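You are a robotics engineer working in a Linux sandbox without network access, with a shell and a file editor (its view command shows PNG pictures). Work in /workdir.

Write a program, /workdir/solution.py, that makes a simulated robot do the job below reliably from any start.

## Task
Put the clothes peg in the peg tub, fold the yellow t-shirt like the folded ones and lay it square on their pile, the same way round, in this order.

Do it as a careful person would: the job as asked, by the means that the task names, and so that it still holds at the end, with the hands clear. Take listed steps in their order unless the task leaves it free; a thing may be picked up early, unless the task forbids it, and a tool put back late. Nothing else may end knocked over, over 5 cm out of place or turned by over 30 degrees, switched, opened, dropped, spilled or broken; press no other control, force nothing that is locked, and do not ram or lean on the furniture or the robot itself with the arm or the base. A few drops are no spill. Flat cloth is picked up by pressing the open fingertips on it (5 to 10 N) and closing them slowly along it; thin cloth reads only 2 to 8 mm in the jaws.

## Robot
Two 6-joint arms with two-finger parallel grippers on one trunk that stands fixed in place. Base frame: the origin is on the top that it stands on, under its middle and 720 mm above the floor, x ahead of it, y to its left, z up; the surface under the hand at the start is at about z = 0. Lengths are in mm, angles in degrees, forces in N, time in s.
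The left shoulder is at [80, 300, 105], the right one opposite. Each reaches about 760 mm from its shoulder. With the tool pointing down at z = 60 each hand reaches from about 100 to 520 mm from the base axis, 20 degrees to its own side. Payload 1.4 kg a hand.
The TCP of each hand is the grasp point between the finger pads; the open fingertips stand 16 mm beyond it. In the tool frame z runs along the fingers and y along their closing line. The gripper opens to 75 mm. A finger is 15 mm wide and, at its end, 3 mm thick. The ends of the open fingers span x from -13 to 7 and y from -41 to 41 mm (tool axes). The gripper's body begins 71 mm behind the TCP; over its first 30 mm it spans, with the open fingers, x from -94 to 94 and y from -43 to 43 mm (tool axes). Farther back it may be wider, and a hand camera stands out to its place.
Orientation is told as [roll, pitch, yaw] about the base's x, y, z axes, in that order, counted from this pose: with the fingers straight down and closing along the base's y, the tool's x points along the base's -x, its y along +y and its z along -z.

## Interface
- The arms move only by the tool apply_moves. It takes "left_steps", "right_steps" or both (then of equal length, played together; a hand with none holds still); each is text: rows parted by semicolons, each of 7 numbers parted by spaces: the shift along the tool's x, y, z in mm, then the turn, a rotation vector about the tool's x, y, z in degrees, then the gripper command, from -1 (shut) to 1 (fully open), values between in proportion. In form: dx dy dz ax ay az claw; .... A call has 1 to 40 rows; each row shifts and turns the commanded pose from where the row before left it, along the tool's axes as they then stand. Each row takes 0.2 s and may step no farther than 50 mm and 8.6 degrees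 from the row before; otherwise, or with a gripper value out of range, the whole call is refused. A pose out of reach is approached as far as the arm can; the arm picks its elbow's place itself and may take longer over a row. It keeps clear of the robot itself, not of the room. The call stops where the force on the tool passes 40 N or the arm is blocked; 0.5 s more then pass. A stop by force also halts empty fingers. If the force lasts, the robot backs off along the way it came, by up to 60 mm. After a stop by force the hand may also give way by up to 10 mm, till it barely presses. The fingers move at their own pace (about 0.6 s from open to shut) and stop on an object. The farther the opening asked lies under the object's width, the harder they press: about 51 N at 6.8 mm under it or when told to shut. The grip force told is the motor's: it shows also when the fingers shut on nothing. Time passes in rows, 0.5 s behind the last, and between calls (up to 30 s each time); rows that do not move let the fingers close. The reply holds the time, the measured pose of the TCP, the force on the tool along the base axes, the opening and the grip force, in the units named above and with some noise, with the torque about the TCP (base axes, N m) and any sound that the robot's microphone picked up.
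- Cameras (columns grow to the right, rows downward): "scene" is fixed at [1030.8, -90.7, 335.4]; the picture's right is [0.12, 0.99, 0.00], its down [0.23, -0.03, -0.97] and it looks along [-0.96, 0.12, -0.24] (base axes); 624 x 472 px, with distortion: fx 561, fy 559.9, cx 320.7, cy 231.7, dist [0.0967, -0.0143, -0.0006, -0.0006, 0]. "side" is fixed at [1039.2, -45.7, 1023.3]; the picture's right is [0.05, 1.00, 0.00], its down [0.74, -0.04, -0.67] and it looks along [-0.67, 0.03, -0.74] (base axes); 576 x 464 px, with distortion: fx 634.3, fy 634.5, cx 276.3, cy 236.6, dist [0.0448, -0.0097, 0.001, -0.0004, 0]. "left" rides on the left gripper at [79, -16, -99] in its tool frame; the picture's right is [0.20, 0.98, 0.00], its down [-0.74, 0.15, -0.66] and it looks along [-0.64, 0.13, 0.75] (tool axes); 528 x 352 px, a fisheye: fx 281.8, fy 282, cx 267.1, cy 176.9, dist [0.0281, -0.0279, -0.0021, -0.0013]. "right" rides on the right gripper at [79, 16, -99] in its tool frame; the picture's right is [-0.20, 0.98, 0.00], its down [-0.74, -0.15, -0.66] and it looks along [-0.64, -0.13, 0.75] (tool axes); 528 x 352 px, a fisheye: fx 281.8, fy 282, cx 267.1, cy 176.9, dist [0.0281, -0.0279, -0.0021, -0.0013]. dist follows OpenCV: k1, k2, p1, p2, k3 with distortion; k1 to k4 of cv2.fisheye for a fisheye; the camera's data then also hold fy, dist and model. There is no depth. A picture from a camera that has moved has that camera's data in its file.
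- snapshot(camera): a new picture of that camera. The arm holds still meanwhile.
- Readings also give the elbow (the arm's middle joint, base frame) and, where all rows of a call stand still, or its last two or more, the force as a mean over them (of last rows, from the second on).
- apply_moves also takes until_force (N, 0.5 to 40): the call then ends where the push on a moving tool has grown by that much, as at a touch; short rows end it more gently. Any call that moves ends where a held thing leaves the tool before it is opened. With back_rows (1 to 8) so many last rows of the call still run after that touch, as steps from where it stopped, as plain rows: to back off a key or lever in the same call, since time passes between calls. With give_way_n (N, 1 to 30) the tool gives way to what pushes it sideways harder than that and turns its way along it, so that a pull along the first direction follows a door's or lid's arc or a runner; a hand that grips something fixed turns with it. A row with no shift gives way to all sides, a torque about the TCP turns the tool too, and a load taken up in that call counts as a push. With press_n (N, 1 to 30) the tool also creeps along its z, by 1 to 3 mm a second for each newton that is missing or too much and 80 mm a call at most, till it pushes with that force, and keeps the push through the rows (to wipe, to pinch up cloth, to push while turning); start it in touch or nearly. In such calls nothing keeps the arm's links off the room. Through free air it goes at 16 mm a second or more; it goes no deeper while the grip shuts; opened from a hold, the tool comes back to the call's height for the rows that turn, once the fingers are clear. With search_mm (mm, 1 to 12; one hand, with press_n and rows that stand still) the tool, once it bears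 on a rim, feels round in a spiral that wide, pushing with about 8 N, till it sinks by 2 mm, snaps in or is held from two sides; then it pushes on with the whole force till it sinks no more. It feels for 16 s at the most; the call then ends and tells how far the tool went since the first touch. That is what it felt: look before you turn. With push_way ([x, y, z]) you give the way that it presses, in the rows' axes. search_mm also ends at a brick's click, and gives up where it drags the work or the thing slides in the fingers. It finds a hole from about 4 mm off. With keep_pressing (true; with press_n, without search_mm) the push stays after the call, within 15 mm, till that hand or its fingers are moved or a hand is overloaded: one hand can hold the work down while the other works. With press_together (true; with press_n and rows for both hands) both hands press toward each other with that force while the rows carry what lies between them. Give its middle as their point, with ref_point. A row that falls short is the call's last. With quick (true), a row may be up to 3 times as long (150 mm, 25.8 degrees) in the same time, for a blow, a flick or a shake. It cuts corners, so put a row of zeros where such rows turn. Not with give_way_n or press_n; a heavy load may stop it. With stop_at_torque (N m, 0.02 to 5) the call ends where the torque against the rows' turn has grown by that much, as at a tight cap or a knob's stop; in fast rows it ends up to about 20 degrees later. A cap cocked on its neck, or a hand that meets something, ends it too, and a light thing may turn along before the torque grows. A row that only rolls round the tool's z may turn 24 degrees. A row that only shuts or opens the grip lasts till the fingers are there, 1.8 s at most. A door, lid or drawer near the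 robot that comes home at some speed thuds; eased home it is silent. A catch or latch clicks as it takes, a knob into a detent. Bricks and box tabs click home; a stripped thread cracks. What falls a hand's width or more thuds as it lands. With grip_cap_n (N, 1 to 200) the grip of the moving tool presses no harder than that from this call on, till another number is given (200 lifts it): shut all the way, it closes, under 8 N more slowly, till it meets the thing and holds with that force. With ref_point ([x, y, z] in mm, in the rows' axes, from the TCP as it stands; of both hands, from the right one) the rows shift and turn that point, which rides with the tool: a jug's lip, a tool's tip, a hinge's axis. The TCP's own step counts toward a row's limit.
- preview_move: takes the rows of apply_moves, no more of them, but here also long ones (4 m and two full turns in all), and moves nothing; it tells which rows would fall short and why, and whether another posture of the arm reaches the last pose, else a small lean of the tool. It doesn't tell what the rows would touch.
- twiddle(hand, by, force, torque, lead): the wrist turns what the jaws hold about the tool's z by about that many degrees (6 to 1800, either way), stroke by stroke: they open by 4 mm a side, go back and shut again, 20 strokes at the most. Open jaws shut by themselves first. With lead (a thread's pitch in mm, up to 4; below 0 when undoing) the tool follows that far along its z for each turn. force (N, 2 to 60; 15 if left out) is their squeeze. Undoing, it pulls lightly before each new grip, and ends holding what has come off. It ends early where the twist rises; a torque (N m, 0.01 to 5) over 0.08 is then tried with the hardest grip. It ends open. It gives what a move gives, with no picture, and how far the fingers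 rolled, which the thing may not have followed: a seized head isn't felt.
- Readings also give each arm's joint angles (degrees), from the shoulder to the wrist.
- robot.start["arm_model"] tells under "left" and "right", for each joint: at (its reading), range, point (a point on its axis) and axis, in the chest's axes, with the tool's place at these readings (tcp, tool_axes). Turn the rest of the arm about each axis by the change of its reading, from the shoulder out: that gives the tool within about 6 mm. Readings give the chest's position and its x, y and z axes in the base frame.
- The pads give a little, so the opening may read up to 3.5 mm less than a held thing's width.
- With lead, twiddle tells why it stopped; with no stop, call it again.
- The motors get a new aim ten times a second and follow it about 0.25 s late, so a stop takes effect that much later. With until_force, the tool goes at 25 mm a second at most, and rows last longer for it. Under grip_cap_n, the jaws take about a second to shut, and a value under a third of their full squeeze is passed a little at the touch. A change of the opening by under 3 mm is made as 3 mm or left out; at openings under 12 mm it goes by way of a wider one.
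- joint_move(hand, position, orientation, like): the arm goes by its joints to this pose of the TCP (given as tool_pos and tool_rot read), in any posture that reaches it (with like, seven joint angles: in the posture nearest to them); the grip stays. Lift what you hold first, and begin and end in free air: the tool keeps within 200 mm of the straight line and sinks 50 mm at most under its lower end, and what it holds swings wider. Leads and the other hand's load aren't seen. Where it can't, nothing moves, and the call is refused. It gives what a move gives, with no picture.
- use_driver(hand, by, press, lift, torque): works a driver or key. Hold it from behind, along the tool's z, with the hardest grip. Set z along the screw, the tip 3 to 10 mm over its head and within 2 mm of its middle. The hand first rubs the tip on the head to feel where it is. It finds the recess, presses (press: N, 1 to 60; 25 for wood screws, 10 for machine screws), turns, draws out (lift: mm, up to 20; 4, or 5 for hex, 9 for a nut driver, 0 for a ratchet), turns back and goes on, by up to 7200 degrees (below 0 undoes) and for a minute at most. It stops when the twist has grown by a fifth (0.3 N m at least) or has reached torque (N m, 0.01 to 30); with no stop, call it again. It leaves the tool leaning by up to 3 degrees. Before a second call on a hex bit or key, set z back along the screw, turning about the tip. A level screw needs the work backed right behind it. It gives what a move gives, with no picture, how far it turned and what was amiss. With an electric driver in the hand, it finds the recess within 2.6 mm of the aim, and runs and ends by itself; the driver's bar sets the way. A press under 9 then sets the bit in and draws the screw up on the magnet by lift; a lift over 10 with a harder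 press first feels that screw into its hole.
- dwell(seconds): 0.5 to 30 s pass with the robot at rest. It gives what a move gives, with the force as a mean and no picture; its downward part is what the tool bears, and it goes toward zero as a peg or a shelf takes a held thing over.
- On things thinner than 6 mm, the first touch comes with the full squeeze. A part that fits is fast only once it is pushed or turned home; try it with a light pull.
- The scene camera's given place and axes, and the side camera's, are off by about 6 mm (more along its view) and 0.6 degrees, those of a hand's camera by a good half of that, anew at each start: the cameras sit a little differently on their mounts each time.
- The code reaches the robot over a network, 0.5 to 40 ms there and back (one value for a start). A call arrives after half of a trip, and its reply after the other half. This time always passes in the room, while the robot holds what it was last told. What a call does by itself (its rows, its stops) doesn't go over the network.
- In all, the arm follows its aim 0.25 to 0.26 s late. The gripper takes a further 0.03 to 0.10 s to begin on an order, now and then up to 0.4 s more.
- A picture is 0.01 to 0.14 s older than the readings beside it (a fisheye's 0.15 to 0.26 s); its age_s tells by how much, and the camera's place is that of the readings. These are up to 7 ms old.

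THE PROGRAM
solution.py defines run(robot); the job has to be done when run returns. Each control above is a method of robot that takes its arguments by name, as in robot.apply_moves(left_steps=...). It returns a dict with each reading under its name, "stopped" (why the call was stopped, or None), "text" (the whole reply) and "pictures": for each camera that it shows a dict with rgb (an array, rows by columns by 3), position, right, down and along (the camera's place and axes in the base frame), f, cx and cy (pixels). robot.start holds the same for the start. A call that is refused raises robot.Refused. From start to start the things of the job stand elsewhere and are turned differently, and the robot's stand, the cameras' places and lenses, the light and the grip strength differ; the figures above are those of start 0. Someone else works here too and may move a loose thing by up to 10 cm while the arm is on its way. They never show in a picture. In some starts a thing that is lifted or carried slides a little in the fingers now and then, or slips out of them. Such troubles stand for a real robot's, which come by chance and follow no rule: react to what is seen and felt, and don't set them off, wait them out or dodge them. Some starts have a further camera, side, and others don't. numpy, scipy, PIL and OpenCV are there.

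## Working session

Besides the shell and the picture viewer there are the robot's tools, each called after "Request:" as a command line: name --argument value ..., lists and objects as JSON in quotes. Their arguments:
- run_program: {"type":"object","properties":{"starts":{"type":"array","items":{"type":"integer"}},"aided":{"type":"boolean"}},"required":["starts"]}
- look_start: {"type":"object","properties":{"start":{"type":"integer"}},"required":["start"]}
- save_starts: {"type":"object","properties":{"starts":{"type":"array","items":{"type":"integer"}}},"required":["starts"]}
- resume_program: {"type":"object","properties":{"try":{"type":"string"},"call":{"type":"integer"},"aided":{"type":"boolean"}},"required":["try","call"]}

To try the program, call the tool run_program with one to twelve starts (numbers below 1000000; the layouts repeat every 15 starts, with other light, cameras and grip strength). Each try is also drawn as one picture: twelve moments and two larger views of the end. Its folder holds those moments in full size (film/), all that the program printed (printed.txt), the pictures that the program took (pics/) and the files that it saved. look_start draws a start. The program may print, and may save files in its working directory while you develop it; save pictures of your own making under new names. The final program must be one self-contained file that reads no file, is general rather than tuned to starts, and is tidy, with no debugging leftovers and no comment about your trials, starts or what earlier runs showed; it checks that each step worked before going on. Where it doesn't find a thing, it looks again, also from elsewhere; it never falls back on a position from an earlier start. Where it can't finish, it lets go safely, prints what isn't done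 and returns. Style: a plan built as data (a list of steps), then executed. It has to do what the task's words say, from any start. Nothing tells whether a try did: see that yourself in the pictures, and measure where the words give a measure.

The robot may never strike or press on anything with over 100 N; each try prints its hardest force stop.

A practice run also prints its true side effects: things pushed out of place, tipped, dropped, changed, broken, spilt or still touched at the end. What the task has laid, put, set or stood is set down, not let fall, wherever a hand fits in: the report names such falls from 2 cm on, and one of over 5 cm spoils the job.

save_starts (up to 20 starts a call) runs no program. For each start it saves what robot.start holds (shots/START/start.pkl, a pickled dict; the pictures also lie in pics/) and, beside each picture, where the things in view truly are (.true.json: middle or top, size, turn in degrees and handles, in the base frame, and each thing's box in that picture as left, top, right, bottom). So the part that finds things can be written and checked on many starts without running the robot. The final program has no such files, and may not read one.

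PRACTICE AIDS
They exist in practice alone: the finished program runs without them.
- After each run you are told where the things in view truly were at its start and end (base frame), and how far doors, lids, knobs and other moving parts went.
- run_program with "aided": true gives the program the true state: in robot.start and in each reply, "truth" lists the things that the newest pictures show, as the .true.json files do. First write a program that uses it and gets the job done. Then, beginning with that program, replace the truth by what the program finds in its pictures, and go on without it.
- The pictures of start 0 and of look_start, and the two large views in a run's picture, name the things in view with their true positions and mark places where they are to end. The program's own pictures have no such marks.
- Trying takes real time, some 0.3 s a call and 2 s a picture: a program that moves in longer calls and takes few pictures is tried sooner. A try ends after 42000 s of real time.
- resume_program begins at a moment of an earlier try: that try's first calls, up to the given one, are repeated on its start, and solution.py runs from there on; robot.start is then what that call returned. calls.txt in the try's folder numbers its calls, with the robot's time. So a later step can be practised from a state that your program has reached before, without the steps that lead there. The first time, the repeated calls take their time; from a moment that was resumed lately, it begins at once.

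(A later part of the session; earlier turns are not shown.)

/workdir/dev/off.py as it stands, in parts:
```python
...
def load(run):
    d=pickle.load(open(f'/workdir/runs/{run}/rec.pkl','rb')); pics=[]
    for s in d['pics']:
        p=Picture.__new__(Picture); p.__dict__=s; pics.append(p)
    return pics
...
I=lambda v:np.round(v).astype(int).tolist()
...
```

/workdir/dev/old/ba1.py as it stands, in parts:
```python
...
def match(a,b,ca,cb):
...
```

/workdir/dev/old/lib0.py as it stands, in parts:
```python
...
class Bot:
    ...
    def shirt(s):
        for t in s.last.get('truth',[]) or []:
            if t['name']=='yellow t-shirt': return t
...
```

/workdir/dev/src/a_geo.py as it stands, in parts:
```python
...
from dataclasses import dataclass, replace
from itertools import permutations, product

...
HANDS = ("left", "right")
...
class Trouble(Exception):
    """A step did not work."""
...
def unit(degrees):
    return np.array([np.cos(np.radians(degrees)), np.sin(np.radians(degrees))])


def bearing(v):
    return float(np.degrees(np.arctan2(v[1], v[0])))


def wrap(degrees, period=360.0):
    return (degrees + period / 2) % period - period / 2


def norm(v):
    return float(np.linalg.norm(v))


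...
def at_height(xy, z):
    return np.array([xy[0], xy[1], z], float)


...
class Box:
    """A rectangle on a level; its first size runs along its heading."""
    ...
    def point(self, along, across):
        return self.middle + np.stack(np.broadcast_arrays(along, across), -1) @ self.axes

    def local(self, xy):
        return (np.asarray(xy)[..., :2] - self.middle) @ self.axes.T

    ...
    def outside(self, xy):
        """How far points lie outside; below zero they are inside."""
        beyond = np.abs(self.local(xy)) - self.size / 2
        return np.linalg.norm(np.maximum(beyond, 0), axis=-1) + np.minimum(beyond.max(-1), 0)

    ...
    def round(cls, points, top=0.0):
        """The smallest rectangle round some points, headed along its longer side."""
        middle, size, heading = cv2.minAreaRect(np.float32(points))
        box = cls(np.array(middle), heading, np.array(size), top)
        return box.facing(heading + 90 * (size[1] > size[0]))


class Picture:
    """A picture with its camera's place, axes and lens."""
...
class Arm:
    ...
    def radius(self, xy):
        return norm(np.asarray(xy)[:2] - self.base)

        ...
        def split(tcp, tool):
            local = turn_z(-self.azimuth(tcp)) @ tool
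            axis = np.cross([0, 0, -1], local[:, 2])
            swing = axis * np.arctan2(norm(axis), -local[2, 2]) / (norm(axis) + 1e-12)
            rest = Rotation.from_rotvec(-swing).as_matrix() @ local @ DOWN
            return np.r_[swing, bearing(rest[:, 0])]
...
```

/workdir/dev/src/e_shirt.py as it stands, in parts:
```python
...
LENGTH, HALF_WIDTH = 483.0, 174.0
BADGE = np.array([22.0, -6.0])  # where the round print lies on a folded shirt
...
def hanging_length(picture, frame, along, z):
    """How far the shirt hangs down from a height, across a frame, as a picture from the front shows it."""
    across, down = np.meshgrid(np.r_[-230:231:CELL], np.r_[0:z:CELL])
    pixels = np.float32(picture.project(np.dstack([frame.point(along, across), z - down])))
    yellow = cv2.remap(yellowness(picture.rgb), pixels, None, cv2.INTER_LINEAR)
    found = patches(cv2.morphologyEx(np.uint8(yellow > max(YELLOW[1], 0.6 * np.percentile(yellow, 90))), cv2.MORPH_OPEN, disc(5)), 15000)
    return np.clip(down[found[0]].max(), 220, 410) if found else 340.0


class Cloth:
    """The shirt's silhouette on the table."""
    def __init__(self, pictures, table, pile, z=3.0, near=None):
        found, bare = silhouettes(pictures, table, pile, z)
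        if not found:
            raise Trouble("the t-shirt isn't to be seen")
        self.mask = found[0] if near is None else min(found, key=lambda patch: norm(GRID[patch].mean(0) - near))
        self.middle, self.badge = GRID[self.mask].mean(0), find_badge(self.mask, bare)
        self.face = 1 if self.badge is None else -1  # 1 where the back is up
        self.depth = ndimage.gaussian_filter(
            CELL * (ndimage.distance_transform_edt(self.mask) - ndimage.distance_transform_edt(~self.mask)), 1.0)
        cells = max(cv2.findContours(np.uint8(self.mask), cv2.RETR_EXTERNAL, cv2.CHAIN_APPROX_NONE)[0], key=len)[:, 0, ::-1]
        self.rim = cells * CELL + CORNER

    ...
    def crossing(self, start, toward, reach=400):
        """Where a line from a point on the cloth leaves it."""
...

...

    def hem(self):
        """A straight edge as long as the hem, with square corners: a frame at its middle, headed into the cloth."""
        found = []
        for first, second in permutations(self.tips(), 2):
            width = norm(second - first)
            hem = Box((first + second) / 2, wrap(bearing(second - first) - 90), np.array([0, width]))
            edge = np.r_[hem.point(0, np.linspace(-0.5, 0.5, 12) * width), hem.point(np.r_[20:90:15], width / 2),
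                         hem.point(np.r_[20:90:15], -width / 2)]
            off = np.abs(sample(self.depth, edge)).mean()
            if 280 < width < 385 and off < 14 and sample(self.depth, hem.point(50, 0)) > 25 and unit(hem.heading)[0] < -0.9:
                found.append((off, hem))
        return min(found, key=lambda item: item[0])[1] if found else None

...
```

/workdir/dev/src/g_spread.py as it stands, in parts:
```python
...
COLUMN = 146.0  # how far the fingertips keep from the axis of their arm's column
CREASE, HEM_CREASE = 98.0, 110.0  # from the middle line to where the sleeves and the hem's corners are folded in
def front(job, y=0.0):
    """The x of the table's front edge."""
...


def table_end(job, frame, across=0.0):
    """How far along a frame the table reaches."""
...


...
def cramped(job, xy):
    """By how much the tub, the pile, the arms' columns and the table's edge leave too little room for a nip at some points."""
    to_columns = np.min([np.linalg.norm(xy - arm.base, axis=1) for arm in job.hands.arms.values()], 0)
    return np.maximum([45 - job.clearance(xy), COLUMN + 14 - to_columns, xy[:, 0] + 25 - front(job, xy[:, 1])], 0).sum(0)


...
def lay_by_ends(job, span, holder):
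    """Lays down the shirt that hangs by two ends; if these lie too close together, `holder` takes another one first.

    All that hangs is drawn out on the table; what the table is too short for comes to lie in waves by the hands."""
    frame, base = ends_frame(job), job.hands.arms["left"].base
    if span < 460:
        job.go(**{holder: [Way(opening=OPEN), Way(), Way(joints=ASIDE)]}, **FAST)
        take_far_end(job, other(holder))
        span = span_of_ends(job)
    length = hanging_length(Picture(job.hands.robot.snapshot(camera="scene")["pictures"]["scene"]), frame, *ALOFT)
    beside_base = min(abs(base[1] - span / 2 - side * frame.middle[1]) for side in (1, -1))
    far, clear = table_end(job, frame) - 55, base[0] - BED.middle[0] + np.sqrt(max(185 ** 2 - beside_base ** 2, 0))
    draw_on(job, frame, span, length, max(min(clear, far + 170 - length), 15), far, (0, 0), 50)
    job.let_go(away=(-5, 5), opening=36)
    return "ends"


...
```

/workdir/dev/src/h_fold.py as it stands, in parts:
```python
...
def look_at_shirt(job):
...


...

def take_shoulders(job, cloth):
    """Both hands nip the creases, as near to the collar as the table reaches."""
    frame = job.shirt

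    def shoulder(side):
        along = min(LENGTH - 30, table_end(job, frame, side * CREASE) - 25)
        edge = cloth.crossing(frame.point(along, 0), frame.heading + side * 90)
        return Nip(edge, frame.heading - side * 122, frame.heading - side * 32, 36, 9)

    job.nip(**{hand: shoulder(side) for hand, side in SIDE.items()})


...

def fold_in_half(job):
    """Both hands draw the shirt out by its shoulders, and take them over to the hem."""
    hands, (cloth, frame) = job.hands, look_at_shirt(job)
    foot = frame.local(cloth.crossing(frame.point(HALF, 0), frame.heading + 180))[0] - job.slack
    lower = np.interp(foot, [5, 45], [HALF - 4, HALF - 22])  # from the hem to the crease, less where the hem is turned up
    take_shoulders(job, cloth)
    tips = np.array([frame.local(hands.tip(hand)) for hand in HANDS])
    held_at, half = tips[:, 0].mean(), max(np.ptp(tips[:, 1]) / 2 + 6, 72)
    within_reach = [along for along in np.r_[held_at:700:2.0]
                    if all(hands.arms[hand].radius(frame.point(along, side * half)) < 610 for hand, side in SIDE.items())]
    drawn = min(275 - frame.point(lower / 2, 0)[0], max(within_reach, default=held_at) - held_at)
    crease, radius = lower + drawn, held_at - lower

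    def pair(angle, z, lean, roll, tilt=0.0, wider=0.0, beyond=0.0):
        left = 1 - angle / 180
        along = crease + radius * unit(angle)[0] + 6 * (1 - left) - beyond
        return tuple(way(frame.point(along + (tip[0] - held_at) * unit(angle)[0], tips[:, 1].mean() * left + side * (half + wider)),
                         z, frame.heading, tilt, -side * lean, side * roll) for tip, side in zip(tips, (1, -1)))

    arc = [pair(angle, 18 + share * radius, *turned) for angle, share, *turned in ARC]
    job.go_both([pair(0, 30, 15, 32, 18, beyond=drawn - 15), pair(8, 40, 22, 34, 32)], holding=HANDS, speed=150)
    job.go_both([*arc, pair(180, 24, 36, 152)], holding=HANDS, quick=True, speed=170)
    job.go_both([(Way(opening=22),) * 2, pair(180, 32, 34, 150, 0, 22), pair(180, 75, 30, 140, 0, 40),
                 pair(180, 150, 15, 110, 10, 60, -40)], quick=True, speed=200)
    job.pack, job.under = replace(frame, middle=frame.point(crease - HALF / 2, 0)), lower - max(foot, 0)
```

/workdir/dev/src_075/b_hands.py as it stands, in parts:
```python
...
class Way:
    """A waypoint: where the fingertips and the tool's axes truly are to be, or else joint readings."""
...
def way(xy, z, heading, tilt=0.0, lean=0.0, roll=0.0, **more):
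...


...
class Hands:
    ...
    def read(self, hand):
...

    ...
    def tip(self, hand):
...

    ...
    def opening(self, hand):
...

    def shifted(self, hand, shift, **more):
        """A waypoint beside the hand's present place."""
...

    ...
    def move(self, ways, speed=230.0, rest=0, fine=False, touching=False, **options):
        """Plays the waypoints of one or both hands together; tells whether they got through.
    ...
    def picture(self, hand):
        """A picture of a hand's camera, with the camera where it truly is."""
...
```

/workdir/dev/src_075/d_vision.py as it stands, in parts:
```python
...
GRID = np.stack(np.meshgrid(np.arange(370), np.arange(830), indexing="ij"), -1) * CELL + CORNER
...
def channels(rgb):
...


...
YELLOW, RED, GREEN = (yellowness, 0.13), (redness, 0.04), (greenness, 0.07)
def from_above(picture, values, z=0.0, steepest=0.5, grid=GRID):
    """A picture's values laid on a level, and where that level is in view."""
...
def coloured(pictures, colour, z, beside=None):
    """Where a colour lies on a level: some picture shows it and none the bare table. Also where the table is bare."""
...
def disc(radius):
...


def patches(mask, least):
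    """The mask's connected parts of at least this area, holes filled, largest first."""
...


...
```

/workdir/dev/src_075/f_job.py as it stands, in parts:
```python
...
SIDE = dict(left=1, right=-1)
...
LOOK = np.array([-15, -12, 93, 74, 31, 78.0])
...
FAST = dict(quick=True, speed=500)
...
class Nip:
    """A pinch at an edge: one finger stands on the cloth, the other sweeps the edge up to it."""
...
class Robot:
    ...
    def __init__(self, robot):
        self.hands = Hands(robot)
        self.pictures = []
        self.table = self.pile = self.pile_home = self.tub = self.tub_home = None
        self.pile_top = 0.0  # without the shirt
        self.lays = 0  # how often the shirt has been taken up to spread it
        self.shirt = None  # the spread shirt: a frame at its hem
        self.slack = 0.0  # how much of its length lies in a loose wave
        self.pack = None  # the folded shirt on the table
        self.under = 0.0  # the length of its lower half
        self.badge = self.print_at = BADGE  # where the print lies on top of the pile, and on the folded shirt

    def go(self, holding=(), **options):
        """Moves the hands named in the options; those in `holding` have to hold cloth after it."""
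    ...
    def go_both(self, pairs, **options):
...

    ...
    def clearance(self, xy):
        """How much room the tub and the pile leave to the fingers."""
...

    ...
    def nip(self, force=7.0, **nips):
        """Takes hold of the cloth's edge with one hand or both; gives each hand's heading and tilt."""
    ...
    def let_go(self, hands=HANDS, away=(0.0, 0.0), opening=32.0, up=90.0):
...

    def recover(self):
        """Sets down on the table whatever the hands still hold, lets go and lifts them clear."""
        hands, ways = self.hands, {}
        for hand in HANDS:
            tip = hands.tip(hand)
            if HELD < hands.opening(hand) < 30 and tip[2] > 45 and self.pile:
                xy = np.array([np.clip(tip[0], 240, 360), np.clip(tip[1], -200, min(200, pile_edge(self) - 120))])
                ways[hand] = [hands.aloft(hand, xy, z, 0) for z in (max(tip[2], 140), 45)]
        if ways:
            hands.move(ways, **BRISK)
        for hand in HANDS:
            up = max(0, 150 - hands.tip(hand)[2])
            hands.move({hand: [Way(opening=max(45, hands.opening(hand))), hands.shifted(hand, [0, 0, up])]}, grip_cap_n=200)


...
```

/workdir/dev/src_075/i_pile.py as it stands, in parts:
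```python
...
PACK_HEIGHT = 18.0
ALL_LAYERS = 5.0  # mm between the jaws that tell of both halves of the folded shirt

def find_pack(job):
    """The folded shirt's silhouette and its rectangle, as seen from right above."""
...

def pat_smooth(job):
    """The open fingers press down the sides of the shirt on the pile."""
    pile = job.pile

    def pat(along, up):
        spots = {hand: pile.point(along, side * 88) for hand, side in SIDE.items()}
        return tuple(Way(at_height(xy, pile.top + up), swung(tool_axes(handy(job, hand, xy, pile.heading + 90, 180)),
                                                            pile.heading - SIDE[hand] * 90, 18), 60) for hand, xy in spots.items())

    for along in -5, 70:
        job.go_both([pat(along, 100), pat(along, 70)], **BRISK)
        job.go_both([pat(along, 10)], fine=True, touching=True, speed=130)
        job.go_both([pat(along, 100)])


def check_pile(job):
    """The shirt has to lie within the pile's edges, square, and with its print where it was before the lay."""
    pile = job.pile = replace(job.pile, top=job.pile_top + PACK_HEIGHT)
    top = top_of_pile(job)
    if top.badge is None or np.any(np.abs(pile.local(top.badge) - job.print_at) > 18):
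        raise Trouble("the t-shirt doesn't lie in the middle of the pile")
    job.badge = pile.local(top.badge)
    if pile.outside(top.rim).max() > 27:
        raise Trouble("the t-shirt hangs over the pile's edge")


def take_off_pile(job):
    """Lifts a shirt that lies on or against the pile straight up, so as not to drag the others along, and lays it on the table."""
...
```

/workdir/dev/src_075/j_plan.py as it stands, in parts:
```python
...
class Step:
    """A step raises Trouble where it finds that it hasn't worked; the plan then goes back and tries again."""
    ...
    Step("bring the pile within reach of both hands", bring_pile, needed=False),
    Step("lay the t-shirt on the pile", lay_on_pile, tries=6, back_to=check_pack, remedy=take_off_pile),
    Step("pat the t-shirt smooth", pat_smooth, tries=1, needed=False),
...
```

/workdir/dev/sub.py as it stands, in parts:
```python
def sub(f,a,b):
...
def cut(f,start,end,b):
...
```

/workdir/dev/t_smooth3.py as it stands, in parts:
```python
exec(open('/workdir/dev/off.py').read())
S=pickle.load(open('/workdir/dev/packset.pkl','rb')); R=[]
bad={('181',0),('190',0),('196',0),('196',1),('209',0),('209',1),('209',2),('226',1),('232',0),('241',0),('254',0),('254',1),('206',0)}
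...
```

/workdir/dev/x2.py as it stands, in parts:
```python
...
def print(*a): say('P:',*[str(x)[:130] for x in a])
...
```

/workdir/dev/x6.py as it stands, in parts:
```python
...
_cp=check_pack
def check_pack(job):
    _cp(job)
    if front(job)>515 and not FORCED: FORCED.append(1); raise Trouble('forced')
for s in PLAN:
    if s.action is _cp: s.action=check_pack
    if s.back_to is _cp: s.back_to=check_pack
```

```bash
cd /workdir; grep -n "^CREASE" dev/src_075/*.py; grep -n "CREASE + 2" dev/src_075/*.py | cut -c1-160; cat > dev/t_width.py <<'E'
exec(open('/workdir/dev/off.py').read())
import re
S=pickle.load(open('/workdir/dev/packset.pkl','rb'))
for tag,pd,bd,z,neck,top,badge in S:
    p=Picture.__new__(Picture); p.__dict__=pd; b=Box(**bd)
    T=Box(np.array([250.,0]),0,np.array([700,1400.]))
    m=patches(cv2.morphologyEx(np.uint8(coloured([p],YELLOW,z)[0]&(b.outside(GRID)<32)),cv2.MORPH_OPEN,disc(3)),8000)[0]
    o=b.local(GRID[m]); prof=[]
    for a in (-80,-40,0,40,80):
        k=np.abs(o[:,0]-a)<6; prof.append(f'{o[k,1].min():.0f}/{o[k,1].max():.0f}' if k.any() else '-')
    print(tag,I(b.size),'bound',I(np.ptp(o,axis=0)),*prof,'badge',badge)
E
python3 dev/t_width.py | awk '$1>=195'; grep -h "^TOP" runs/077_start22[678]/log.txt | head -6; grep -h ONPILE runs/07[057]*/log.txt | cut -c1-50 | tr '\n' ' ' | sed -e 's/ONPILE rim//g' -e 's/rect[^ ]* [^ ]* *//g'; python3 - <<'E'
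import json,glob
f=sorted(glob.glob('/workdir/shots/0/pics/*scene*.true.json'))[0]; j=json.load(open(f))
for t in (j if isinstance(j,list) else j.get('things',j)):
    if 'shirt' in str(t)[:60]: print(str(t)[:600])
E
```

```text
dev/src_075/g_spread.py:8:CREASE, HEM_CREASE = 98.0, 110.0  # from the middle line to where the sleeves and the hem's corners are folded in
dev/src_075/h_fold.py:58:        wide = [hand for hand, side in SIDE.items() if (side * across).max() > CREASE + 24]
195 [223, 241] bound [244, 260] -124/105 -128/114 -121/123 -120/129 -117/126 badge [18 -1]
195 [234, 229] bound [238, 236] -114/108 -116/114 -116/120 -114/118 -116/116 badge [31 -1]
196 [209, 214] bound [228, 221] -110/109 -105/110 -104/109 -108/109 -111/107 badge [-9 51]
196 [220, 233] bound [248, 243] -119/106 -114/115 -113/119 -118/121 -120/121 badge [ 2 35]
199 [223, 221] bound [239, 233] -82/112 -102/110 -119/111 -118/112 -112/112 badge [14  8]
201 [233, 197] bound [239, 205] -101/99 -101/102 -100/100 -97/99 -97/97 badge [36  2]
202 [243, 213] bound [255, 230] -104/80 -106/90 -107/103 -109/116 -108/120 badge [ 5 -8]
203 [232, 211] bound [241, 223] -104/110 -105/107 -107/106 -113/104 -109/105 badge [23  5]
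206 [228, 225] bound [234, 238] -108/113 -117/114 -118/115 -114/113 -109/110 badge [22  5]
209 [229, 221] bound [250, 236] -104/103 -110/107 -112/111 -114/119 -116/118 badge [  2 -15]
209 [224, 214] bound [233, 222] -103/105 -109/112 -109/109 -109/107 -107/105 badge [21  4]
209 [213, 220] bound [243, 230] -110/104 -106/113 -111/113 -113/112 -115/107 badge [-5 47]
217 [231, 229] bound [244, 249] -105/101 -109/118 -117/119 -129/116 -124/113 badge [49 -3]
217 [218, 209] bound [233, 220] -100/98 -105/102 -106/107 -106/109 -108/109 badge [19  2]
220 [234, 227] bound [244, 246] -116/106 -122/120 -114/118 -110/114 -110/106 badge [28  1]
226 [219, 216] bound [240, 230] -99/111 -107/116 -113/110 -112/107 -111/100 badge [33 -7]
226 [229, 207] bound [234, 223] -102/96 -112/108 -106/110 -102/106 -98/100 badge [32 -4]
227 [219, 226] bound [235, 248] -90/110 -108/108 -118/122 -116/128 -114/112 badge [14  7]
227 [222, 218] bound [231, 228] -113/114 -114/111 -111/110 -109/108 -103/107 badge [29  1]
227 [224, 208] bound [232, 214] -106/99 -105/102 -105/107 -106/107 -103/106 badge [20  8]
228 [230, 208] bound [235, 216] -95/104 -105/102 -107/103 -106/107 -105/107 badge [29  4]
228 [225, 229] bound [239, 246] -121/108 -124/115 -116/120 -113/120 -109/113 badge [24 -4]
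230 [220, 219] bound [234, 227] -103/107 -109/113 -111/112 -112/111 -113/107 badge [12  9]
230 [228, 235] bound [243, 247] -103/100 -112/117 -120/122 -121/120 -123/118 badge [10  8]
230 [231, 223] bound [248, 240] -105/90 -109/107 -113/115 -117/118 -115/123 badge [ 6 -8]
230 [232, 218] bound [247, 240] -103/94 -107/103 -109/112 -116/119 -115/123 badge [ 5 -5]
230 [226, 218] bound [239, 231] -106/113 -118/110 -113/111 -108/108 -107/106 badge [17  2]
230 [162, 214] bound [188, 227] -84/98 -104/104 -102/108 -112/111 -113/102 badge [41  5]
232 [236, 206] bound [242, 212] -101/95 -106/103 -104/106 -105/106 -103/105 badge [36  3]
234 [223, 231] bound [237, 238] -109/111 -114/119 -117/117 -119/117 -118/116 badge [14  8]
234 [225, 228] bound [232, 239] -110/103 -114/119 -116/120 -116/118 -115/110 badge [22  4]
235 [227, 225] bound [240, 242] -115/104 -111/124 -114/115 -114/114 -113/111 badge [32 -7]
239 [236, 219] bound [244, 230] -96/106 -106/116 -112/114 -114/110 -113/108 badge [37  0]
241 [224, 219] bound [232, 230] -104/91 -113/106 -113/115 -110/113 -107/112 badge [30  1]
250 [221, 229] bound [236, 245] -106/100 -116/109 -113/118 -117/124 -116/121 badge [21  1]
250 [226, 224] bound [236, 233] -110/102 -116/114 -115/117 -112/116 -110/110 badge [24 -1]
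254 [242, 201] bound [248, 209] -100/99 -103/104 -103/103 -102/101 -101/98 badge [49  6]
254 [234, 207] bound [240, 219] -95/103 -103/109 -110/104 -107/104 -103/103 badge [39  4]
TOP rim [-119,-98] [112,111] out 5 rect [-3,8] -1 [221,199] badge [18,2]
TOP rim [-120,-99] [113,116] out 7 rect [-1,12] 3 [223,199] badge [20,8]
TOP rim [-117,-110] [116,103] out 3 rect [-1,-4] 3 [226,200] badge [30,-11]
TOP rim [-104,-116] [134,94] out 19 rect [15,-11] -4 [227,201] badge [47,-21]
TOP rim [-104,-110] [128,100] out 14 rect [11,-6] 0 [226,201] badge [43,-14]
TOP rim [-107,-109] [126,101] out 11 rect [9,-5] 0 [226,201] badge [41,-12]
 [-123,-117] [124,120] out 12 [-124,-117] [110,113] out 9 [-120,-113] [117,109] out 8 [-128,-106] [119,127] out 20 [-130,-116] [118,129] out 26 [-123,-106] [116,117] out 14 [-120,-105] [123,130] out 21 [-122,-123] [118,122] out 11 [-129,-117] [125,123] out 18 [-128,-110] [120,119] out 14 [-120,-120] [123,120] out 13 [-128,-113] [116,115] out 15 [-112,-119] [130,107] out 17 [-130,-120] [127,112] out 16 [-126,-110] [116,105] out 10 [-127,-122] [119,114] out 14 [-125,-111] [152,123] out 37 [-129,-121] [114,109] out 15 [-122,-135] [124,117] out 32 [-117,-110] [116,103] out 3 [-122,-123] [122,105] out 17 [-121,-132] [121,118] out 26 [-117,-110] [120,108] out 6 [-119,-115] [116,125] out 23 [-117,-128] [122,117] out 21 [-115,-111] [123,117] out 12 [-122,-121] [116,104] out 11 [-113,-143] [168,112] out 54 [-116,-115] [126,101] out 11 {'name': 'yellow t-shirt', 'centre': [300.0, 235.0, 26.0], 'corners': [[192.0, 183.0, 3.0], [336.0, 90.0, 8.0], [418.0, 287.0, 5.0], [273.0, 366.0, 30.0]], 'top_z': 80.0, 'own_corners': [[351.0, 266.0, 6.0], [332.0, 216.0, 2.0], [285.0, 267.0, 1.0], [324.0, 91.0, 7.0]], 'lies_open': 0.21, 'neck': [266.0, 191.0, 2.0], 'box': [390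, 266, 578, 365]}
{'name': 'folded yellow t-shirt', 'centre': [216.0, 572.0, 31.0], 'size': [215.0, 244.0, 21.0], 'yaw': 102.0, 'tilt': 0, 'foot_top_z': [19.0, 43.0], 'box': [576, 267, 646, 299]}
{'name': 'folded yellow t-shirt', 'centre': [222.0, 584.0, 52.0], 'size': [215.0, 244.0, 21.0], 'yaw': 101.0, 'tilt': 0, 'foot_top_z': [41.0, 62.0], 'box': [581, 255, 645, 285]}
{'name': 'folded yellow t-shirt', 'centre': [220.0, 579.0, 10.0], 'size': [215.0, 244.0, 21.0], 'yaw': 99.0, 'tilt': 0, 'foot_top_z': [-2.0, 22.0], 'box': [581, 280, 646, 311]}
```

```bash
cd /workdir; python3 - <<'E'
import glob,re
for d in sorted(sum([glob.glob(f'/workdir/runs/{r}_start*') for r in ('075','077')],[])):
    L=open(d+'/log.txt').read().split('\n'); on=False; out=[]
    for l in L:
        if l.startswith('=='):
            if on and out: print(d[-3:],' '.join(out))
            on=l=='== fold_sides'; out=[]
        elif on and l.startswith('neck'): out.append(re.search(r'w (\[.*?\])',l)[1])
        elif on and '] nip' in l and ' op' in l and float(l.split(' op')[-1].split()[0])<9: out.append('n'+re.search(r'\|[lr] \[(\d+)',l)[1])
E
```

```text
195 [-217,201] n364 [-214,113] n386 [-115,116]
195 [-215,248] n367 [-208,101] n372 [-112,102]
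196 [-167,277] n369 [-165,117] n431 [-109,112]
196 [-208,225] n359 [-157,160] n391 n388 [-153,120] n402 [-111,119]
199 [-213,266] n321 [-214,106] n384 [-122,106]
201 [-218,219] n388 [-216,97] n401 [-96,98]
202 [-222,221] n390 [-220,115] n381 [-128,117] n65 n64 [-135,114] n84 [-114,115]
203 [-219,270] n393 [-219,104] n383 [-114,99]
206 [-217,234] n365 [-219,100] n413 [-113,104]
209 [-229,212] n385 [-231,114] n363 [-107,114]
209 [-222,253] n346 n351 [-222,108] n366 [-102,110]
209 [-181,286] n379 [-195,98] n385 [-122,96] n224 n227 [-116,97]
217 [-196,258] n380 [-196,104] n356 [-120,103]
217 [-263,205] n384 [-253,126] n147 [-251,114] n364 [-96,120]
220 n365 n364
226 [-213,269] n359 [-214,103] n353 [-121,101]
226 [-224,257] n379 [-223,99] n385 [-113,98]
227 [-199,266] n366 [-199,120] n375 [-119,120]
227 [-217,211] n363 [-217,107] n370 [-102,108]
227 [-220,217] n394 [-216,107] n380 [-97,108]
228 [-208,216] n392 [-204,104] n387 [-99,103]
228 [-257,220] n401 [-258,112] n373 [-105,114]
230 [-203,263] n363 [-201,106] n333 n339 [-124,103] n391 n395 [-122,106]
230 [-213,220] n382 [-208,108] n352 n354 [-119,109]
230 [-202,258] n368 [-206,114] n345 n346 [-112,113]
230 [-211,215] n374 [-209,104] n348 n350 [-105,106]
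232 [-210,266] n380 [-208,103] n367 [-101,102]
234 [-208,225] n405 [-205,107] n362 [-120,108]
234 [-216,216] n421 [-215,119] n348 [-117,119]
235 [-220,252] n392 [-223,123] n175 [-220,111] n295 [-119,108]
237 [-216,264] n379 [-218,112] n376 [-126,107] n142 [-123,109] n77 n77 n80
239 [-228,216] n386 [-226,106] n389 [-112,102]
241 [-204,227] n406 [-204,106] n379 [-101,110]
250 [-225,225] n356 [-225,116] n339 [-103,116]
250 [-121,122] n151 [-123,109] n321 n320 [-112,123] n349 [-112,125] n374 [-110,129] n375 n374 [-110,133] n367
250 [-214,216] n376 [-212,111] n337 [-118,109]
250 [-232,220] n367 [-232,120] n347 [-120,124] n166 [-118,124] n404 [-116,112]
254 [-213,227] n384 [-213,104] n363 [-101,104]
254 [-220,232] n393 [-216,102] n376 [-112,101]
```

```bash
cd /workdir; grep -B3 -A3 "come undone" runs/077_start230/log.txt | head -8 | cut -c1-330; echo; grep -B4 "in the way" runs/077_start239/log.txt | head -5 | cut -c1-250; echo;  grep -B4 "in the way" runs/077_start254/log.txt | cut -c1-250; echo; grep -A12 "didn't catch all" runs/077_start250/log.txt | cut -c1-200; grep -B7 "right hand holds no cloth" runs/077_start254/log.txt | cut -c1-200 | head -9
```

```text
[362 5091s 483+0.7] nip |l [212,83,18]e[0,0,0] h-7 t5 lv-5 F[3,-2,2] op67.8 |r [186,-111,19]e[0,-1,1] h-7 t5 lv5 F[1,1,2] op68.3
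[363 5133s 485+2.5] nip |l [209,55,-5]e[1,5,-4] h-7 t16 lv-16 F[2,0,10] op7.7 |r [192,-83,1]e[2,-5,2] h-8 t16 lv16 F[0,-3,15] op8.2
[364 5186s 488+3.0] lay_on_pile |l [312,38,233]e[0,-3,-1] h-11 t28 lv-9 F[-3,2,-5] op7.5 |r [293,-92,233]e[-3,4,-1] h-4 t26 lv8 F[-4,-4,-8] op4.4
P: Trouble: the folded t-shirt has come undone.
[365 5218s 490+1.5] recover right hand out of reach, approached as far as the arm can: row 5 (row 5: the arm would meet the other arm; short by 10.0 mm and 2.0 degrees) |l [313,35,45]e[1,1,0] h-0 t1 lv-1 F[2,0,3] op7.5 |r [293,-88,55]e[0,3,10] h-0 t3 lv2 F[1,0,1] op4.4
[369 5325s 498+8.4] recover |l [315,33,150]e[3,-2,0] h-0 t11 lv-7 F[-6,5,-5] op45.6
[370 5338s 500+1.7] recover |r [292,-90,149]e[0,-1,-1] h0 t6 lv4 F[-4,-2,-5] op44.5
--

pair 0 S12s48
[282 3921s 386+2.6] nip |l [229,244,78]e[-1,-3,1] h34 t8 lv-4 F[4,0,3] op48.0 |r [458,-120,77]e[1,0,-1] h47 t11 lv3 F[10,3,2] op48.0
[283 3922s 387+0.7] nip |l [229,244,42]e[-1,-3,1] h34 t8 lv-4 F[0,1,3] op48.0 |r [456,-121,38]e[-1,0,-3] h47 t10 lv4 F[10,3,1] op48.0
[284 3923s 387+0.8] nip |l [230,244,37]e[-1,-3,20] h35 t10 lv-5 F[2,-3,18] op47.7 |r [458,-120,22]e[2,1,4] h47 t11 lv3 F[2,1,1] op48.0
P: The t-shirt is taken up anew: something is in the way of the left hand.

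[299 4339s 392+0.8] nip |l [464,-147,20]e[1,1,-1] h-6 t55 lv2 F[1,-2,1] op48.0 |r [223,-287,18]e[0,-1,-1] h-20 t15 lv3 F[0,-1,3] op48.0
[300 4356s 394+1.7] nip |l [464,-152,14]e[-3,-25,10] h-8 t55 lv-4 F[-5,6,8] op0.0 |r [227,-267,1]e[-4,-1,1] h-21 t16 lv2 F[-2,-3,6] op4.8
[301 4369s 395+1.4] nip |l [463,-134,33]e[0,2,-8] h-6 t55 lv2 F[-4,8,-3] op48.0
[302 4374s 396+0.7] nip |l [464,-138,34]e[1,-2,12] h-6 t56 lv1 F[0,0,2] op48.0
P: The t-shirt is taken up anew: something is in the way of the left hand.

P: Trouble: the hands didn't catch all layers of the folded t-shirt.
[414 5013s 537+1.0] recover |l [233,102,148]e[3,-2,-2] h-9 t23 lv-16 F[-3,2,-3] op47.6
[415 5013s 538+0.9] recover |r [222,-133,148]e[3,1,-2] h0 t22 lv15 F[-4,-2,-4] op48.4
== take_off_pile
[416 5014s 540+1.5] overlook |l [345,187,330] h96 t62 lv-35 F[3,5,4] op74.6 |r [338,-199,330] h-100 t61 lv34 F[1,0,0] op74.9 T [[189,-31,14],[227,43,5],[357,28,5],[288,-58,6],[170,-3,10]]
[419 5018s 542+2.0] take_off_pile |r [259,-487,391] h-44 t62 lv5 F[0,3,-7] op74.9
[420 5019s 544+1.8] nip |l [337,-140,80]e[-2,-2,-1] h-4 t42 lv3 F[2,-12,3] op51.5
[421 5023s 544+0.8] nip |l [338,-137,40]e[-1,1,-4] h-4 t42 lv3 F[0,-4,3] op51.5
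[422 5036s 545+0.7] nip |l [341,-139,27]e[2,-1,6] h-4 t43 lv2 F[1,-2,2] op51.5
[423 5070s 548+2.5] nip |l [342,-125,10]e[0,-10,7] h-4 t44 lv1 F[-1,-2,8] op1.6
[424 5082s 549+1.1] nip |l [342,-127,41]e[2,-1,0] h-4 t43 lv2 F[-1,4,-3] op52.3
[425 5087s 550+0.8] nip |l [341,-126,25]e[0,0,4] h-4 t43 lv3 F[-1,6,0] op52.3
[426 5108s 551+1.9] nip |l [345,-113,10]e[2,-11,10] h-4 t44 lv1 F[-1,-3,10] op2.1
[215 2984s 291+1.3] nip |r [350,-132,34]e[-1,-1,-2] h26 t3 lv3 F[-1,1,-2] op51.8
[216 2992s 292+0.8] nip |r [351,-131,22]e[1,-1,5] h26 t3 lv3 F[1,1,2] op51.8
[217 3017s 293+1.9] nip |r [348,-129,-3]e[8,-21,2] h26 t1 lv-1 F[6,-4,8] op0.0
[218 3031s 295+1.4] nip |r [346,-122,32]e[1,-3,-4] h26 t3 lv3 F[-1,0,-1] op51.8
[219 3040s 296+0.7] nip |r [347,-120,23]e[2,0,6] h26 t3 lv3 F[1,1,3] op51.8
[220 3094s 298+2.4] nip |r [332,-101,1]e[-2,-3,9] h26 t4 lv4 F[0,-3,12] op1.1
[221 3116s 300+1.7] take_up |r [333,-100,117]e[1,0,-3] h26 t12 lv2 F[1,0,-1] op0.0
P: The t-shirt is taken up anew: the right hand holds no cloth.
```

```bash
cd /workdir; awk '/== bring_pile/{n++} n==2' runs/077_start250/log.txt | grep -v "\] view\|\] top_of" | head -48 | cut -c1-215
```

```text
== bring_pile
TOP rim [-117,-105] [116,105] out 2 rect [0,1] 0 [224,200] badge [21,-6]
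SEEN [295,465] -5 true [292,482]-4 [290,476]-3 [293,467]-4
PUSH [295,465] -5 -> [297,270] -9
[617 6960s 813+2.7] push_pile |l [300,603,111]e[4,1,-4] h84 t9 lv-9 F[-2,-7,-4] op74.9 |r [259,-491,391] h-44 t62 lv5 F[0,0,-1] op22.1
[618 6961s 814+1.0] push_pile |l [298,601,66]e[2,-1,1] h84 t10 lv-5 F[-2,-3,1] op74.9
[619 6962s 815+1.5] push_pile |l [294,604,2]e[-2,2,3] h84 t16 lv1 F[-5,-9,6] op74.9
[620 6973s 820+5.2] push_pile |l [306,403,4]e[-1,0,0] h80 t18 lv0 F[-4,-6,-1] op74.9
[621 6974s 822+1.6] push_pile |l [305,340,190]e[2,3,0] h80 t22 lv-19 F[2,2,0] op74.9
TOP rim [-123,-112] [108,98] out 9 rect [-7,-5] 0 [222,199] badge [15,-12]
SEEN [289,265] -9 true [286,284]-7 [284,280]-6 [287,268]-7
== lay_on_pile
[625 6977s 826+0.9] find_pack |r [259,-491,391] h-44 t62 lv5 F[1,0,-1] op22.1
[628 6981s 831+2.9] lay_on_pile |l [343,186,329] h96 t61 lv-34 F[3,2,3] op0.0
[629 6982s 832+1.8] nip |l [216,77,79]e[1,-2,1] h-1 t5 lv-5 F[1,-1,3] op67.9 |r [215,-104,81]e[2,1,3] h-0 t5 lv5 F[3,2,2] op67.6
[630 6983s 833+0.8] nip |l [218,78,41]e[2,-1,0] h-0 t5 lv-5 F[-1,1,0] op67.9 |r [215,-103,45]e[2,2,4] h-1 t5 lv5 F[3,2,1] op67.6
[631 6985s 834+0.8] nip |l [214,79,20]e[-1,-1,2] h-1 t5 lv-5 F[1,0,2] op67.9 |r [213,-105,17]e[0,0,-1] h-1 t5 lv5 F[2,0,3] op67.6
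[632 7013s 836+2.4] nip |l [213,54,-2]e[-2,6,-1] h-1 t16 lv-16 F[-1,3,11] op7.0 |r [215,-74,1]e[2,-1,2] h-1 t17 lv17 F[1,-2,11] op6.5
[633 7052s 840+3.4] lay_on_pile |l [336,50,269]e[0,-1,-1] h-5 t30 lv-10 F[-5,3,-9] op6.8 |r [338,-73,269]e[0,2,-1] h3 t31 lv11 F[-2,-2,-4] op6.5
[634 7091s 843+3.2] lay_on_pile |l [422,301,269]e[-1,-2,0] h-13 t31 lv-6 F[-3,-1,-5] op6.8 |r [406,175,265]e[-1,-3,-5] h3 t56 lv36 F[0,-2,-2] op6.2
[635 7129s 846+2.7] lay_on_pile |l [250,334,106]e[2,2,0] h-11 t20 lv-18 F[5,1,2] op6.8 |r [234,209,104]e[2,5,-2] h-6 t20 lv19 F[3,6,2] op6.2
[636 7143s 847+1.0] release |l [236,334,75]e[1,-1,2] h-10 t20 lv-20 F[1,1,3] op6.8 |r [219,205,77]e[1,-1,4] h-8 t21 lv20 F[7,12,4] op6.2
[637 7168s 849+2.3] release |l [243,388,156]e[0,1,-3] h-14 t23 lv-11 F[2,1,0] op48.1 |r [209,150,160]e[-1,-4,1] h-5 t21 lv15 F[0,-2,-2] op48.1
== pat_smooth
[638 7172s 851+1.6] pat_smooth |l [301,355,125]e[2,2,1] h81 t17 lv-2 F[-1,0,3] op60.1 |r [273,181,127]e[3,2,3] h81 t28 lv-3 F[6,12,5] op60.3
[639 7180s 852+1.2] pat_smooth |l [297,351,67]e[-2,-2,3] h81 t18 lv0 F[-5,-2,1] op60.1 |r [271,180,79]e[1,1,15] h81 t22 lv-1 F[4,10,7] op60.3
[640 7193s 853+1.2] pat_smooth |l [299,352,151]e[0,-1,-3] h80 t17 lv-9 F[1,0,-1] op60.1 |r [272,179,151]e[1,0,-3] h81 t29 lv-3 F[4,9,3] op60.3
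[641 7196s 854+1.4] pat_smooth |l [373,341,124]e[1,0,0] h81 t18 lv-4 F[0,0,1] op60.1 |r [347,167,128]e[2,-1,4] h80 t31 lv-5 F[5,8,2] op60.3
[642 7204s 856+1.2] pat_smooth |l [372,341,68]e[0,0,4] h81 t18 lv-0 F[2,1,4] op60.1 |r [346,171,81]e[1,4,17] h81 t28 lv-4 F[0,-2,4] op60.3
[643 7216s 857+1.0] pat_smooth |l [373,342,153]e[1,0,-1] h81 t17 lv-9 F[-2,-2,-3] op60.1 |r [346,169,150]e[2,2,-4] h80 t35 lv-7 F[7,9,4] op60.3
== check_pile
ONPILE rim [-113,-143] [168,112] out 54 rect [25,-17] -6 [261,226] badge [49,-20] was [26,2] |true [[-116,-103],[94,-108],[103,106],[-122,93]] neck [-125,19] top 100.0 slab [47,-21] -10
P: Trouble: the t-shirt doesn't lie in the middle of the pile.
[647 7223s 863+1.5] recover |l [304,197,315]e[0,0,0] h-159 t38 lv20 F[0,1,-1] op44.5
[648 7224s 864+1.0] recover |r [259,-485,397]e[2,2,-1] h-44 t63 lv5 F[-1,0,-6] op60.3
== take_off_pile
[652 7229s 869+2.8] overlook |l [340,186,333] h97 t62 lv-35 F[1,2,1] op74.6 |r [337,-198,332] h-100 t61 lv34 F[-1,2,0] op74.9 T [[229,227,70],[263,307,71],[405,279,67],[335,221,67],[220,296,66]]
[655 7232s 871+1.8] take_off_pile |r [255,-489,392] h-45 t61 lv5 F[0,2,-7] op74.9
[656 7233s 872+1.7] nip |l [312,270,136]e[1,1,1] h-9 t3 lv-3 F[4,0,3] op67.6
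[657 7233s 873+0.8] nip |l [312,269,99]e[2,0,1] h-9 t3 lv-3 F[3,1,3] op67.6
[658 7237s 874+0.7] nip |l [310,269,76]e[0,0,1] h-9 t3 lv-3 F[5,-2,2] op67.6
[659 7267s 876+2.0] nip |l [306,251,62]e[0,14,6] h-9 t2 lv1 F[1,4,12] op4.7
[660 7335s 881+5.2] take_off_pile |l [228,-152,42]e[0,-2,2] h-9 t5 lv-5 F[-2,2,0] op3.9
[661 7349s 882+1.3] let_go |l [228,-151,133]e[0,1,1] h-10 t15 lv-13 F[0,2,-3] op45.0
== make_way
PUSH [315,244] -9 -> [313,484] 3
[666 7375s 896+9.9] push_pile |l [308,96,114]e[3,-1,-1] h-99 t16 lv5 F[-3,4,-3] op74.9 |r [257,-489,392] h-45 t62 lv5 F[0,-4,6] op74.9
[667 7376s 897+0.9] push_pile |l [305,97,67]e[-1,-1,2] h-99 t18 lv0 F[3,-3,2] op74.9
```

```bash
cd /workdir; rm -rf dev/src_077; cp -r dev/src dev/src_077; cat dev/sub.py; python3 - <<'E'
exec(open('/workdir/dev/sub.py').read())
# recover
sub('f_job','''            up = max(0, 150 - hands.tip(hand)[2])
            hands.move({hand: [Way(opening=max(45, hands.opening(hand))), hands.shifted(hand, [0, 0, up])]}, grip_cap_n=200)
''','''            up, opened = max(0, 150 - hands.tip(hand)[2]), Way(opening=max(45, hands.opening(hand)))
            for aside in (0, 0), (15, SIDE[hand] * 35), (70, 0), (0, -SIDE[hand] * 50):  # close to its own body, an arm can't rise
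                if hands.move({hand: [opened, *(hands.shifted(hand, [*aside, z]) for z in (min(up, 5), up))]}, grip_cap_n=200):
                    break
''')
sub('f_job','''        self.under = 0.0  # the length of its lower half
''','''        self.under = 0.0  # the length of its lower half
        self.packs = 0  # how often it has been folded
        self.grips = None  # where on it the hands hold it
''')
# spreading
sub('g_spread','CREASE, HEM_CREASE = 98.0, 110.0','CREASE, HEM_CREASE = 94.0, 105.0')
sub('g_spread','''    """By how much the tub, the pile, the arms' columns and the table's edge leave too little room for a nip at some points."""
    to_columns = np.min([np.linalg.norm(xy - arm.base, axis=1) for arm in job.hands.arms.values()], 0)
    return np.maximum([45 - job.clearance(xy), COLUMN + 14 - to_columns, xy[:, 0] + 25 - front(job, xy[:, 1])], 0).sum(0)
''','''    """By how much the tub, the pile, the robot's columns and the table's edge leave too little room for a nip at some points."""
    to_arms = np.min([np.linalg.norm(xy - arm.base, axis=1) for arm in job.hands.arms.values()], 0)
    return np.maximum([45 - job.clearance(xy), COLUMN + 14 - to_arms, COLUMN + 24 - np.linalg.norm(xy, axis=1),
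                       xy[:, 0] + 25 - front(job, xy[:, 1])], 0).sum(0)
''')
sub('g_spread','table_end(job, frame) - 55, base','table_end(job, frame) - 85, base')
sub('g_spread','far + 170 - length','far + 200 - length')
# seeing
sub('e_shirt','''    """How far the shirt hangs down from a height, across a frame, as a picture from the front shows it."""
''','''    """How far the shirt hangs down from a height, across a frame; its usual length unless a picture shows it from the front."""
    facing = abs(wrap(bearing(picture.position[:2] - frame.point(along, 0)) - frame.heading)) < 55
''')
sub('e_shirt','220, 410) if found else 340.0','220, 410) if found and facing else 345.0')
sub('e_shirt','''        self.mask = found[0] if''','''        self.picture, self.level = pictures[0], z
        self.mask = found[0] if''')
sub('e_shirt','''    def hem(self):
''','''    def puckers(self, heading):
        """How strongly dark lines show between the print and the collar; the edge of a shadow doesn't count."""
        along, across = np.moveaxis(Box(self.badge, heading, np.zeros(2)).local(GRID), -1, 0)
        inner = np.float32(self.depth > 8)
        light = np.log(from_above(self.picture, sum(channels(self.picture.rgb)), self.level)[0] + 30)
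        light = inner * cv2.GaussianBlur(inner * light, (0, 0), 1.4) / (cv2.GaussianBlur(inner, (0, 0), 1.4) + 1e-6)
        dark = cv2.morphologyEx(light, cv2.MORPH_BLACKHAT, disc(5))
        return 1000 * np.sqrt(np.average(dark ** 2, weights=(inner + 1e-6) * (np.abs(along + 76) < 38) * (np.abs(across) < 60)))

    def hem(self):
''')
# folding
sub('h_fold','''        wide = [hand for hand, side in SIDE.items() if (side * across).max() > CREASE + 24]''',
 '''        wide = [hand for hand, side in SIDE.items() if (side * across - cramped(job, cloth.rim)).max() > CREASE + 26]''')
cut('h_fold','def take_shoulders','def fold_in_half','''def take_creases(job, cloth, farthest, slant):
    """Both hands nip the creases, as far along the shirt as asked or as the table reaches."""
    frame = job.shirt

    def crease(side):
        along = min(farthest, table_end(job, frame, side * CREASE) - 25)
        edge = cloth.crossing(frame.point(along, 0), frame.heading + side * 90)
        return Nip(edge, frame.heading - side * (90 + slant), frame.heading - side * slant, 36, 9)

    job.nip(**{hand: crease(side) for hand, side in SIDE.items()})


DRAW_AT = LENGTH - 30, 32


def draw_collar_in(job):
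    """Draws a collar that hangs over the table's edge on to the table; the shirt lies in a loose wave behind it."""
    if table_end(job, job.shirt) < LENGTH - 28:
        cloth, frame = look_at_shirt(job)
        take_creases(job, cloth, *DRAW_AT)
        by = min(LENGTH - 5 - table_end(job, frame), 83)
        job.go(**{hand: [job.hands.shifted(hand, at_height(-share * by * unit(frame.heading), up))
                         for share, up in ((0.1, 15 + by / 6), (0.8, 15 + by / 4), (1, 14))] for hand in HANDS}, holding=HANDS, speed=130)
        job.shirt, job.slack = replace(frame, middle=frame.point(-by, 0)), job.slack + by
        job.let_go(away=(0, 20), opening=30)


''')
sub('h_fold','''    take_shoulders(job, cloth)
    tips''','''    take_creases(job, cloth, LENGTH - 30, 32)
    tips''')
sub('h_fold','''lower - max(foot, 0)
''','''lower - max(foot, 0)
    job.packs += 1
''')
cut('i_pile','def check_pack','def pat_smooth','''def check_pack(job):
    """The folded shirt has to be of the pile's size and smooth, with nothing sticking out and the print in its place."""
    cloth, pack = find_pack(job)
    if not (215 < pack.size[0] < 262 and 192 < np.ptp(pack.local(cloth.rim)[:, 1]) < 238):
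        raise Trouble("the folded t-shirt isn't of the size of those on the pile")
    if pack.outside(cloth.rim).max() > 15:
        raise Trouble("something sticks out of the folded t-shirt")
    if cloth.badge is None or np.any(np.abs(pack.local(cloth.badge) - [23, -3]) > 20):
        raise Trouble("the folded t-shirt's front doesn't lie square on top")
    if cloth.puckers(pack.heading) > 11.5 + job.packs:  # some light makes a smooth shirt look rougher
        raise Trouble("the folded t-shirt's collar doesn't lie smooth")


def to_fold(job):
    """How far the fold lies from the hands that hold the folded shirt."""
    return job.pack.size[0] / 2 - job.grips[:, 0].mean()


def pack_pair(job, frame, ahead, up, wider=-1.0, **more):
    """Both hands over the table or the pile, `ahead` of where they hold the shirt that lies flat there."""
    raised = min(up / to_fold(job), 1)
    return tuple(way(frame.point(along + ahead, across + side * wider), frame.top + up, frame.heading,
                     25 * raised, -side * (20 - 12 * raised ** 2), **more) for (along, across), side in zip(job.grips, (1, -1)))


def release_pack(job, frame):
    pair = partial(pack_pair, job, frame, 0)
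    job.go_both([pair(19, 2)], fine=True, speed=120)
    job.go_both([pair(22, BITE / 2 - 4, opening=BITE - 6, rows=3), pair(28, BITE - 4), pair(105, BITE)], fine=True, speed=130)


def take_pack(job):
    """Both hands take all layers at the collar's end, and lift that a little."""
    hands, (cloth, pack) = job.hands, find_pack(job)
    if hands.arms["right"].radius(job.pile.point(130, -60)) > 670:
        raise Trouble("the right hand doesn't reach the pile")
    job.go(left=[Way(joints=LOOK)], **FAST)
    job.print_at = BADGE if cloth.badge is None else pack.local(cloth.badge)
    held = pack.point(pack.size[0] / 2 - np.clip(job.under - 45, 140, pack.size[0] - 55), 0)
    job.nip(10.0, **{hand: Nip(cloth.crossing(held, pack.heading + side * 90), pack.heading - side * 90, pack.heading,
                               BITE, thick=6, swing=12) for hand, side in SIDE.items()})
    job.grips = np.array([pack.local(hands.tip(hand)) for hand in HANDS])
    if min(map(hands.opening, HANDS)) > ALL_LAYERS:
        job.go_both([pack_pair(job, pack, 5, 55)], speed=135)
    if min(map(hands.opening, HANDS)) <= ALL_LAYERS:
        release_pack(job, pack)
        raise Trouble("the hands didn't catch all layers of the folded t-shirt")


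def lay_on_pile(job):
    """The hands hang the fold over the pile's far edge and draw the shirt on."""
    length, pile = to_fold(job), replace(job.pile, middle=job.pile.point(0, -1))
    over_table, over_pile = (partial(pack_pair, job, frame) for frame in (job.pack, pile))
    for pairs in ([over_table(0.2 * length, 0.75 * length), over_table(0.7 * length, pile.top + length + 40)],
                  [over_pile(length + 15, length + 40), over_pile(length + 15, length + 40, rows=2)],
                  [over_pile(length + 20, length - 12), over_pile(85, 55), over_pile(14, 52, 1)]):
        job.go_both(pairs, speed=135)
        if min(map(job.hands.opening, HANDS)) < ALL_LAYERS - 0.5:
            raise Trouble("the folded t-shirt has come undone")
    release_pile(job, pile)


'''.replace('release_pile','release_pack'))
sub('i_pile','''ALL_LAYERS = 5.0''','''BITE = 54.0  # how far in from its sides the hands take the folded shirt
ALL_LAYERS = 5.0''')
sub('i_pile','''        raise Trouble("the t-shirt hangs over the pile's edge")
''','''        raise Trouble("the t-shirt hangs over the pile's edge")
    if top.puckers(pile.heading) > 19 + job.packs:
        raise Trouble("the t-shirt's collar doesn't lie smooth")
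''')
sub('a_geo','from itertools import','from functools import partial\nfrom itertools import')
sub('j_plan','''    Step("lay the t-shirt on the pile"''','''    Step("take up the folded t-shirt", take_pack, tries=8, back_to=check_pack),
    Step("lay the t-shirt on the pile"''')
E
cat > dev/t_puck.py <<'E'
exec(open('/workdir/dev/off.py').read())
import re,ast
S=pickle.load(open('/workdir/dev/packset.pkl','rb')); T=Box(np.array([250.,0]),0,np.array([700,1700.])); out=[]
for tag,pd,bd,z,neck,top,badge in S:
    p=Picture.__new__(Picture); p.__dict__=pd; b=Box(**bd); c=Cloth([p],T,None,z,b.middle)
    if c.badge is not None: out.append((round(c.puckers(b.heading),1),tag,round(neck[0]-badge[0])))
print(*[f'{t}:{m}({n})' for m,t,n in sorted(out)]); out=[]
for d in sorted(sum([glob.glob(f'/workdir/runs/{r}_start*') for r in ('070','075','077')],[])):
    L=open(d+'/log.txt').read().split('\n'); P={p.call:p for p in load(os.path.basename(d))}
    for i,l in enumerate(L):
        if l.startswith('ONPILE') or (l.startswith('TOP') and not any(x.startswith('TOP') for x in L[:i])):
            p=P[int(re.match(r'\[(\d+)',L[i-1])[1])+1]; s=p.truth['folded yellow t-shirt2']; c=Cloth([p],T,None,80 if l[0]=='O' else 62,np.array(s['centre'][:2]))
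            if c.badge is not None: out.append((l[0],round(c.puckers(s['yaw']-90),1),d[-3:]))
print(*[f'{k}{t}:{m}' for k,m,t in sorted(out)])
E
python3 dev/t_puck.py
```

```text
def sub(f,a,b):
    f='/workdir/dev/src/'+f; s=open(f).read(); assert s.count(a)==1,(f,s.count(a),a); open(f,'w').write(s.replace(a,b))
def cut(f,start,end,b):
    f='/workdir/dev/src/'+f; s=open(f).read(); i=s.index(start); j=s.index(end,i+1) if end else len(s); open(f,'w').write(s[:i]+b+s[j:])Traceback (most recent call last):
  File "<stdin>", line 3, in <module>
  File "<string>", line 2, in sub
FileNotFoundError: [Errno 2] No such file or directory: '/workdir/dev/src/f_job'
Traceback (most recent call last):
  File "/workdir/dev/t_puck.py", line 6, in <module>
    if c.badge is not None: out.append((round(c.puckers(b.heading),1),tag,round(neck[0]-badge[0])))
                                              ^^^^^^^^^
AttributeError: 'Cloth' object has no attribute 'puckers'
```

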